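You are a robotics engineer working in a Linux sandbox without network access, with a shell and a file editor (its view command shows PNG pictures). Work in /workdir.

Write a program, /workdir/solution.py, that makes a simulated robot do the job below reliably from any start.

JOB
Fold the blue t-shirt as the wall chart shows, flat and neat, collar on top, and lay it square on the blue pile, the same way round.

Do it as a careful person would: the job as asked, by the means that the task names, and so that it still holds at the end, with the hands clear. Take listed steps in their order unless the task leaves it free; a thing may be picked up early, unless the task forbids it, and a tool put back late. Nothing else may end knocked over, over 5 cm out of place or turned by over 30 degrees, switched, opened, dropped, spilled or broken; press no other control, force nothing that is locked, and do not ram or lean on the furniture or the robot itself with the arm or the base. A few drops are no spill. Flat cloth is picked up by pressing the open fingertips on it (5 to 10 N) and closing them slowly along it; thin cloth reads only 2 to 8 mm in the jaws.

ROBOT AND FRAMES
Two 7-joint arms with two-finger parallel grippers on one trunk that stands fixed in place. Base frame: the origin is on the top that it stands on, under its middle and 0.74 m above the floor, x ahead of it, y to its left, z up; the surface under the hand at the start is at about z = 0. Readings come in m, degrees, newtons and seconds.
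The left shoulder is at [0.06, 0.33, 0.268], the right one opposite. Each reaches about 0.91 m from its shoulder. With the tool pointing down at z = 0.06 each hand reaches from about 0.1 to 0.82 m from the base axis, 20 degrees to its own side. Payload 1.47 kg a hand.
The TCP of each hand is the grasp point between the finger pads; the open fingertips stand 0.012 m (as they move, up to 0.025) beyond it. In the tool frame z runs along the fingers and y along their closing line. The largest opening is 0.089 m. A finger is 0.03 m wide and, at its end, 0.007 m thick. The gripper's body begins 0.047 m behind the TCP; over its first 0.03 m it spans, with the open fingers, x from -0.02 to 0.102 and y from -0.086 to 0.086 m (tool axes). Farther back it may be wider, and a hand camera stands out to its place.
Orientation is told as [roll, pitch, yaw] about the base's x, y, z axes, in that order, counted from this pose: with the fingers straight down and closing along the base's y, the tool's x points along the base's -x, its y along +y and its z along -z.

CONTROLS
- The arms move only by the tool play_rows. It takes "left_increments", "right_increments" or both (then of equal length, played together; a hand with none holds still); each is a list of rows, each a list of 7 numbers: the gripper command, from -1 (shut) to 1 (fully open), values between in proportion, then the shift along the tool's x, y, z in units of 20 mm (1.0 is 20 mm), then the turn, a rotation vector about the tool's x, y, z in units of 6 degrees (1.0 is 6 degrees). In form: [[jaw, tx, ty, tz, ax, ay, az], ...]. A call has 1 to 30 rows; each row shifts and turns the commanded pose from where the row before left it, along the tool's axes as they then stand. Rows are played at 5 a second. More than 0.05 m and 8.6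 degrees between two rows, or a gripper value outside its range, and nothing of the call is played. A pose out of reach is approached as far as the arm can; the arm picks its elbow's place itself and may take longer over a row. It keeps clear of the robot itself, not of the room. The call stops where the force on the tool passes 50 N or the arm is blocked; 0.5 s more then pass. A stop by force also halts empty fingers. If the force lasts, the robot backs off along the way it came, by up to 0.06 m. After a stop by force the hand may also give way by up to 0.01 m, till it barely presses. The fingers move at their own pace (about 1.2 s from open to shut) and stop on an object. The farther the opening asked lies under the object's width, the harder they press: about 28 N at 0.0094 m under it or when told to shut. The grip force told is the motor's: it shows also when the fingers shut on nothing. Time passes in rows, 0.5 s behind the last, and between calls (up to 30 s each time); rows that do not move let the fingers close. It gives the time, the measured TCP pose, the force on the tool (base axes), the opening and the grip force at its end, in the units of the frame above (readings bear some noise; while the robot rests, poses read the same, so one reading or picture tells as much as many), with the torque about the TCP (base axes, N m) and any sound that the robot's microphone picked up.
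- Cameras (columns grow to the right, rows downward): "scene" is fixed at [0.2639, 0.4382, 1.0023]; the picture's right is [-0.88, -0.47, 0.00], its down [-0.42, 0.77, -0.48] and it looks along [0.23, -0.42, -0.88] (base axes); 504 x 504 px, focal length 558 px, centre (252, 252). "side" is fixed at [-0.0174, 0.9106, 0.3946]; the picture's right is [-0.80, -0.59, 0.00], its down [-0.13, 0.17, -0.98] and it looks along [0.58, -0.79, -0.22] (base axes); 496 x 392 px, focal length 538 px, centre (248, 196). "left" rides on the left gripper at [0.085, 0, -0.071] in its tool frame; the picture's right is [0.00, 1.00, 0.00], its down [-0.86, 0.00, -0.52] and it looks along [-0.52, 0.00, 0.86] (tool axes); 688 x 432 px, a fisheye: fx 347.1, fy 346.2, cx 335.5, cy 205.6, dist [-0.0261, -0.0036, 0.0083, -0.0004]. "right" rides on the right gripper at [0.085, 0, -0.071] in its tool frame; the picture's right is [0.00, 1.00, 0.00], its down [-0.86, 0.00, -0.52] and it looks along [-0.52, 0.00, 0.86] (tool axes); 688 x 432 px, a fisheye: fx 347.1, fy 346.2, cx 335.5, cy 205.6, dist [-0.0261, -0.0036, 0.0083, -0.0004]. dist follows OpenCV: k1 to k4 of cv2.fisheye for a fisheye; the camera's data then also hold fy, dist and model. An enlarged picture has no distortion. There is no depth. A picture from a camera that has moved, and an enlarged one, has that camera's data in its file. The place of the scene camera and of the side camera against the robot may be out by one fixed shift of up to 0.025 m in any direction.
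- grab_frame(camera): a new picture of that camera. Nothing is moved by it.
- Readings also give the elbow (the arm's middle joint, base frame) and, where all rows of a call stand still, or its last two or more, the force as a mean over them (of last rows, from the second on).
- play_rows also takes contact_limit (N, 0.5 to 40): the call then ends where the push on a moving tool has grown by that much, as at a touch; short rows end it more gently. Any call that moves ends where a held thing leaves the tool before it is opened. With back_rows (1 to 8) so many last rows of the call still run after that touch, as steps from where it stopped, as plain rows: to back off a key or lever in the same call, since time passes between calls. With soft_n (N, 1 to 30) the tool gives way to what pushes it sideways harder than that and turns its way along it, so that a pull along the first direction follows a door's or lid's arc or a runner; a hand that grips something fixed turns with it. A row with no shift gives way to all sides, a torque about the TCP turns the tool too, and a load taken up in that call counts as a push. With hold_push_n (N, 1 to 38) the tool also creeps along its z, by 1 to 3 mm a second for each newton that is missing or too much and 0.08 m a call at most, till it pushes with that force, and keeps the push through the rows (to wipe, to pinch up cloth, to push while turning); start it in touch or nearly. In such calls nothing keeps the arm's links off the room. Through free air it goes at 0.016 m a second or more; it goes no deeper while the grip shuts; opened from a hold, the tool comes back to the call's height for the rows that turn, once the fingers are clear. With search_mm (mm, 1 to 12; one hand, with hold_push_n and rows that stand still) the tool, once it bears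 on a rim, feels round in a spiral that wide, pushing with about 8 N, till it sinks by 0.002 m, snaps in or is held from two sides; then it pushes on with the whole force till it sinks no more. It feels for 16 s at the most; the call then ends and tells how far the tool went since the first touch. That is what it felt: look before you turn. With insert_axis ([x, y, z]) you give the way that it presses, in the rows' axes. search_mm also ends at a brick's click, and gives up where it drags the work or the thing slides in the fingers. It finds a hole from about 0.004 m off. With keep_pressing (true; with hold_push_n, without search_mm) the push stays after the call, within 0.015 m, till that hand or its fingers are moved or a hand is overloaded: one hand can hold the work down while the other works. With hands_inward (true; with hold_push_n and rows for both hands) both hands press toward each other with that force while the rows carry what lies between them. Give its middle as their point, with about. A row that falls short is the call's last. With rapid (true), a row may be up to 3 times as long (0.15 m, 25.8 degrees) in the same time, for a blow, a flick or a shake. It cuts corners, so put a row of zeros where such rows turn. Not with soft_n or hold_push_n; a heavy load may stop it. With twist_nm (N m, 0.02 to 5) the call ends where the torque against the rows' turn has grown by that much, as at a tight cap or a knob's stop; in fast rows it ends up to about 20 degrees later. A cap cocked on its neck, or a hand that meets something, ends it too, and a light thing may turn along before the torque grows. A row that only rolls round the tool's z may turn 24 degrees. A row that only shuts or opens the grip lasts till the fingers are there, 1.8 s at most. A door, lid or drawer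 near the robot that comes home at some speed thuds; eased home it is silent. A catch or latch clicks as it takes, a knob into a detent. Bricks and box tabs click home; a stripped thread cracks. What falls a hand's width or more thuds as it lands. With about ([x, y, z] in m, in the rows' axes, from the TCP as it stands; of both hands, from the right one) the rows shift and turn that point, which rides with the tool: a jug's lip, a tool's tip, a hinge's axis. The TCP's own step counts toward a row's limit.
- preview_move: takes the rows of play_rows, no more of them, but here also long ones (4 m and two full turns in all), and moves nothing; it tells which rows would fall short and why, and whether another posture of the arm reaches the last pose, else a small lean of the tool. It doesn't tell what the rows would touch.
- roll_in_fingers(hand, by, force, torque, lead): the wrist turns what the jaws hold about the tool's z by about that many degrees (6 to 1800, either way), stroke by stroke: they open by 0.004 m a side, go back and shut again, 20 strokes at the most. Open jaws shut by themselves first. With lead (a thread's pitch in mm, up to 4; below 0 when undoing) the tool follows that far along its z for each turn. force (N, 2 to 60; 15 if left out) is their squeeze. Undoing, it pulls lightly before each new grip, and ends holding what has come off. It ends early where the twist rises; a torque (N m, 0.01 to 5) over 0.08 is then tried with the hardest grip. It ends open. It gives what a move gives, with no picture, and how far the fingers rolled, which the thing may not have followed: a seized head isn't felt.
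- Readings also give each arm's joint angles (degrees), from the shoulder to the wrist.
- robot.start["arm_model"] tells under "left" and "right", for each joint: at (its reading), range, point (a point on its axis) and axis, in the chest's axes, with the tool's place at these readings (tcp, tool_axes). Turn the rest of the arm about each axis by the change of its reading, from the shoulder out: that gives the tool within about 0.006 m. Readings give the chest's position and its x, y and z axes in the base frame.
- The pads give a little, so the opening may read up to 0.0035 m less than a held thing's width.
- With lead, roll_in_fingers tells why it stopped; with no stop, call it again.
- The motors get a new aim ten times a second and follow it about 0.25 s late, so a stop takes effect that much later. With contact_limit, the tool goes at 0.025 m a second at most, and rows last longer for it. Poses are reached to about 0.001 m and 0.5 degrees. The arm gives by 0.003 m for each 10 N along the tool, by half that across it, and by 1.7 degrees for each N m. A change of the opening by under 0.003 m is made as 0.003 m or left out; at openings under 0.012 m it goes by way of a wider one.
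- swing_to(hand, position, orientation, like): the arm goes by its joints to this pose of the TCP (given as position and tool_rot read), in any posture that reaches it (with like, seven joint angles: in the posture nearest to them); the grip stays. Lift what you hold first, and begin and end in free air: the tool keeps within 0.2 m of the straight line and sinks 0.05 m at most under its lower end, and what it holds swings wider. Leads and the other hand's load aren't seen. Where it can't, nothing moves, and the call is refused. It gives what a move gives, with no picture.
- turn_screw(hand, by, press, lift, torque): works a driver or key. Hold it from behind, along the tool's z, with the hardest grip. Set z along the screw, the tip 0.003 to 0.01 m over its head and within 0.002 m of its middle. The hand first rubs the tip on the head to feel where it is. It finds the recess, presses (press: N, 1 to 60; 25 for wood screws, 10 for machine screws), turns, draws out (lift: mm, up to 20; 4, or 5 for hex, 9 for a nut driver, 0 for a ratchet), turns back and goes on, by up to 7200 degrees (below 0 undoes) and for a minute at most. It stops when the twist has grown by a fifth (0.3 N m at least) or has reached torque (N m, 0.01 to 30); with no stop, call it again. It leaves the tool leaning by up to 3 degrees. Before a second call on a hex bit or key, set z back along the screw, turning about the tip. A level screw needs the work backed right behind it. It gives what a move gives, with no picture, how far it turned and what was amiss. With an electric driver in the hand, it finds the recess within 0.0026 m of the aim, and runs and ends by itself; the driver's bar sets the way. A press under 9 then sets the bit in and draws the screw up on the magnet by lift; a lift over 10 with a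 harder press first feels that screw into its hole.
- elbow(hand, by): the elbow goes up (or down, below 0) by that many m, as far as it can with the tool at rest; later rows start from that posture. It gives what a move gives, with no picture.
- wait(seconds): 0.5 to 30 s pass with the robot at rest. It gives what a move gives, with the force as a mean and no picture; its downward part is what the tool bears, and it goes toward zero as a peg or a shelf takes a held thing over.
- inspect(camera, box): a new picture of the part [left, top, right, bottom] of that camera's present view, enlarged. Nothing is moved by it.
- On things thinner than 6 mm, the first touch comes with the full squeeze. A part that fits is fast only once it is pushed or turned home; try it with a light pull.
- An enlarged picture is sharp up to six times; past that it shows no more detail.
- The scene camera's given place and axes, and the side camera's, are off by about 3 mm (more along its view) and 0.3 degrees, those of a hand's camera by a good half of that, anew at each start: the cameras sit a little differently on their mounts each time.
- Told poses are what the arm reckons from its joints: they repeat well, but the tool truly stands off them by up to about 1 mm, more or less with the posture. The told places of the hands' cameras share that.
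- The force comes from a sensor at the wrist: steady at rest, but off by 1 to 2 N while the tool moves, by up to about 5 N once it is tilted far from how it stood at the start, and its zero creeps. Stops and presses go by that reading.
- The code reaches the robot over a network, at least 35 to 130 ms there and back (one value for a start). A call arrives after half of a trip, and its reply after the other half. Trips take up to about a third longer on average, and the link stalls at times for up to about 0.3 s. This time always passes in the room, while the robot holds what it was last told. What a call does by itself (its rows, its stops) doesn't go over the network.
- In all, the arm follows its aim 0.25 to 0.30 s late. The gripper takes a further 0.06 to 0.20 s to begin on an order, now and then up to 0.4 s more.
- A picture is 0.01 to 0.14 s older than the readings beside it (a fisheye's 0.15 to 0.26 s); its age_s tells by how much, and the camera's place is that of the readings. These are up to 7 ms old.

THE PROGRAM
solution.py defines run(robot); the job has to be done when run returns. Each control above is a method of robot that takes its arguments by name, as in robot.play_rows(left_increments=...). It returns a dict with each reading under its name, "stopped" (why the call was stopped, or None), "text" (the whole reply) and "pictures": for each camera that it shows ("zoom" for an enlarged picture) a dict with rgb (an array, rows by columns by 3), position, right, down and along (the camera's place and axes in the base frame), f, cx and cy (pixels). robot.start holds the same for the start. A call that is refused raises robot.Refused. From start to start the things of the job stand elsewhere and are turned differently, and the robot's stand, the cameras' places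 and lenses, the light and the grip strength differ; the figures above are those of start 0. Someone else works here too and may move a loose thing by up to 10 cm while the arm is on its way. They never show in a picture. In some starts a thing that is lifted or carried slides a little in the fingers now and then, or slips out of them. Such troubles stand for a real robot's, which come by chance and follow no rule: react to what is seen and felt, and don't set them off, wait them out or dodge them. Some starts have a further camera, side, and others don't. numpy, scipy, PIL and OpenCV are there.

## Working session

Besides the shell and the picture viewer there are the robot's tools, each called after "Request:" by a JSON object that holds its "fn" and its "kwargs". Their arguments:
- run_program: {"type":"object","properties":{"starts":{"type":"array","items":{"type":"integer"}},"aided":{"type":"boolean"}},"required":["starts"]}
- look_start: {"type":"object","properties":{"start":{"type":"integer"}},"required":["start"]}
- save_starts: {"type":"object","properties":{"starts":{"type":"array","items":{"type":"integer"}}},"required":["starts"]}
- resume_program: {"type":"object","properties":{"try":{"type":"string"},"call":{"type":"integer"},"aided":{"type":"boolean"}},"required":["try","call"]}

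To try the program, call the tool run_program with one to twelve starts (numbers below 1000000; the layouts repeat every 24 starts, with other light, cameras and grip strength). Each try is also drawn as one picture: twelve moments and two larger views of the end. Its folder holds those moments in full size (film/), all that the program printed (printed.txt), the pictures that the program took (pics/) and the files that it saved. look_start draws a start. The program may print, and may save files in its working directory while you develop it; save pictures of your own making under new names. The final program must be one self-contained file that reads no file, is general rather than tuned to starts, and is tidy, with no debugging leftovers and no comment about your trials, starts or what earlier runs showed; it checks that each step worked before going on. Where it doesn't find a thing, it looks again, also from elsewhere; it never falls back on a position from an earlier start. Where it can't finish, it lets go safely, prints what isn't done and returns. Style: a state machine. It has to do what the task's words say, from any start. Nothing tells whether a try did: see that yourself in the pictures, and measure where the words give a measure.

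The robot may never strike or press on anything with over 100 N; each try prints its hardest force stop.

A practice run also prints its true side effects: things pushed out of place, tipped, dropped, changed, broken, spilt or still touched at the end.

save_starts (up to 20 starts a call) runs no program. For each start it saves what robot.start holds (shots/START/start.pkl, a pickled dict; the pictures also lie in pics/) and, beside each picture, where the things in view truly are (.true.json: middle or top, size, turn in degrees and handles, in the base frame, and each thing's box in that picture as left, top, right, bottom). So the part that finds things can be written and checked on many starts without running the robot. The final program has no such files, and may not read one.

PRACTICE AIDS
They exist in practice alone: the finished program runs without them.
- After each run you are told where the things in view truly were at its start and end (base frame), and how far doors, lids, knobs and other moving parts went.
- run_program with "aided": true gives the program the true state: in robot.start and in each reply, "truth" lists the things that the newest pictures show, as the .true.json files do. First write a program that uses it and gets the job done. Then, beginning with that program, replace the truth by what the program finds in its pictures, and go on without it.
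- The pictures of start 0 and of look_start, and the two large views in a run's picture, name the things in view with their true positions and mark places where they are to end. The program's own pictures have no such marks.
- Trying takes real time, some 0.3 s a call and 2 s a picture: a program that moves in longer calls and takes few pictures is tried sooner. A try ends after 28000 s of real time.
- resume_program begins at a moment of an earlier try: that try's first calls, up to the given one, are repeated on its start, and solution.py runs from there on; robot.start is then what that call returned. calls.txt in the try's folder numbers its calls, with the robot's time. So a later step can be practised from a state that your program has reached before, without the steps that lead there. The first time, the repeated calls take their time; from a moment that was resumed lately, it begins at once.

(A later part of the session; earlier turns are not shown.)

```bash
cd /workdir; cat sq.py lg.py t.py z.py fz.py; ls; nproc
```

```text
import sys,re,glob
for d in sorted(glob.glob(f'runs/{sys.argv[1]}_start*'),key=lambda d:int(d.split('start')[1])):
    if len(sys.argv)>2 and d.split('start')[1] not in sys.argv[2:]: continue
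    out=[]
    for l in open(d+'/log.txt'):
        w=l.split()
        if not w: continue
        if w[0]=='STRING': out.append('str')
        elif w[0]=='RELAY': out.append(w[1])
        elif w[0]=='JUDGE': out.append('('+(w[1][1:] if w[1]!='unknown' else '?')+')')
        elif w[0]=='FOLD': out.append('F'+(w[2] if w[1]=='side' else 'hem'))
        elif w[0] in('DRAW','SHIFT','TURN','UNFINISHED','ONPILE','MISHAP','LOST','MISSED','POSTURE','PILE','PACKET','Traceback'): out.append(w[0])
        elif w[0][0]=='#' and re.search(r'force|block',l): out.append('!')
    last=[l for l in open(d+'/log.txt') if l[0]=='#'][-1].split()
    print(d.split('start')[1],int(d.split('start')[1])%24,last[1],last[2],' '.join(out))
import sys,re
# lg.py RUN start from to  (call numbers)
r=f'runs/{sys.argv[1]}_start{sys.argv[2]}/log.txt'; a,b=int(sys.argv[3]),int(sys.argv[4]); n=0; full=len(sys.argv)>5
for l in open(r):
    if l[0]=='#': n=int(l.split()[0][1:])
    if a<=n<=b:
        if l[0]=='#' and (not full or re.search(r'pictures|spin',l.split()[3]) and 'force' not in l): continue
        if 'option' in l and not full: continue
        l=re.sub(r'\[\d+s t=[\d.]+\] ','',l); l=re.sub(r'array\(|\)','',re.sub(' +',' ',l)).replace('[ ','[').replace(' ]',']')
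        if l.startswith('END'): l=re.sub(r"'box.*?\], ","",l)
        print(re.sub(r'\b0\.(\d)',r'.\1',l)[:(700 if l[0]=='E' else 250)].rstrip())
from lib.runs import *
# t.py RUN out start[:first[:last]] ...
ims=[]; k=float(os.environ.get('K',0.75)); cols=int(os.environ.get('C',6))
for a in sys.argv[3:]:
    w=a.split(':'); run=f'{sys.argv[1]}_start{w[0]}'; E=list(enumerate(events(run)))
    if len(w)>1: E=E[int(w[1]):int(w[2])+1 if len(w)>2 else None]
    ims+=[tile(run,i,e,k) for i,e in E]
mont(ims,f'v/{sys.argv[2]}.png',cols,ims[0].shape[0])
from lib.runs import *
# z.py RUN out s:i ...  close-ups at native resolution
ims=[]; S=float(os.environ.get('S',0.3)); Z=float(os.environ.get('Z',0.005)); N=int(os.environ.get('N',480))
for a in sys.argv[3:]:
    w=a.split(':'); run=f'{sys.argv[1]}_start{w[0]}'; E=events(run); e=E[int(w[1])]; T=e['T']
    onp=e['lines'][0][0]=='E'
    c=e['pile'][:2] if onp else (T[0][:,:2].mean(0)+T[1][:2]*0.4)/1.4; th=e['pile'][2] if onp else 0; z=0.055 if onp else Z
    g=np.moveaxis(np.mgrid[S:-S:N*1j,S:-S:N*1j],0,-1); P=np.dstack([placed(g,[*c,th]),np.full((N,N),z)])
    im=np.zeros((N,N,3),np.float32); best=np.zeros((N,N))
    for f in e['pair']:
        cam=load(f); uv=project(cam,P).astype(np.float32); room=np.minimum(uv[...,1]-2,FINGER_ROW-uv[...,1])
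        t=cv2.remap(cam['rgb'],uv[...,0],uv[...,1],cv2.INTER_CUBIC); im[room>best]=t[room>best]; best=np.maximum(best,room)
    o=np.ascontiguousarray(np.clip(bright(im,0.55)*1.25,0,255).astype(np.uint8)[...,::-1])
    px=lambda p:tuple(np.rint((S-local(p[:2],[*c,th]))/(2*S)*N).astype(int)[::-1].tolist())
    if T:
        for p,col in zip([*T[0],T[1]],[(0,0,255)]*2+[(0,255,0)]*2+[(0,255,255)]): cv2.circle(o,px(p),2,col,-1)
    if onp: cv2.polylines(o,[np.array([px(p) for p in placed(rectangle([.229,.189]),e['pile'])])],True,(255,255,255),1)
    cv2.putText(o,f'{a} top {T[3] if T else ""}',(3,14),0,0.5,(0,0,255),1); ims.append(o)
mont(ims,f'v/{sys.argv[2]}.png',int(os.environ.get('C',4)),N)
import sys,re,glob,numpy as np
for d in sorted(glob.glob(f'runs/{sys.argv[1]}_start*')):
    prev=False; L=open(d+'/log.txt').readlines()
    for i,l in enumerate(L):
        if l[0]!='#': continue
        F=[np.array(x.split(','),float) for x in re.findall(r'F\[([^\]]*)\]',l)]
        bad=max(np.hypot(*f[:2]) for f in F)>12 or re.search('force|block',l) or (i+1<len(L) and re.match(r'\s+short 0\.(0[2-9]|[1-9])',L[i+1]))
        if bad and not prev:
            o=l+(L[i+1] if 'short' in L[i+1] else '')
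            o=re.sub(r'\[\d+s t=[\d.]+\] ','',o); o=re.sub(r'array\(|\)','',re.sub(' +',' ',o)).replace('[ ','[').replace(' ]',']').replace('\n',' ').replace('., ',' ')
            o=re.sub(r'stopped in row (\d+) \((\w+) hand: the (\w+)[^|]*',r'STOP\1 \2 \3 ',o)
            print(d.split('start')[1],re.sub(r'\b0\.(\d)',r'.\1',o))
        prev=bool(bad)
__pycache__
e1.py
e2.py
e3.py
e4.py
fz.py
lg.py
lib
log.txt
old
pics
runs
shots
solution.py
sq.py
start0
t.py
t10.py
t11.py
t12.py
t13.py
t14.py
t15.py
t16.py
t17.py
t18.py
t19.py
t2.py
t20.py
t21.py
t22.py
t23.py
t3.py
t4.py
t5.py
t6.py
t7.py
t8.py
t9.py
v
x.py
z.py
2
```

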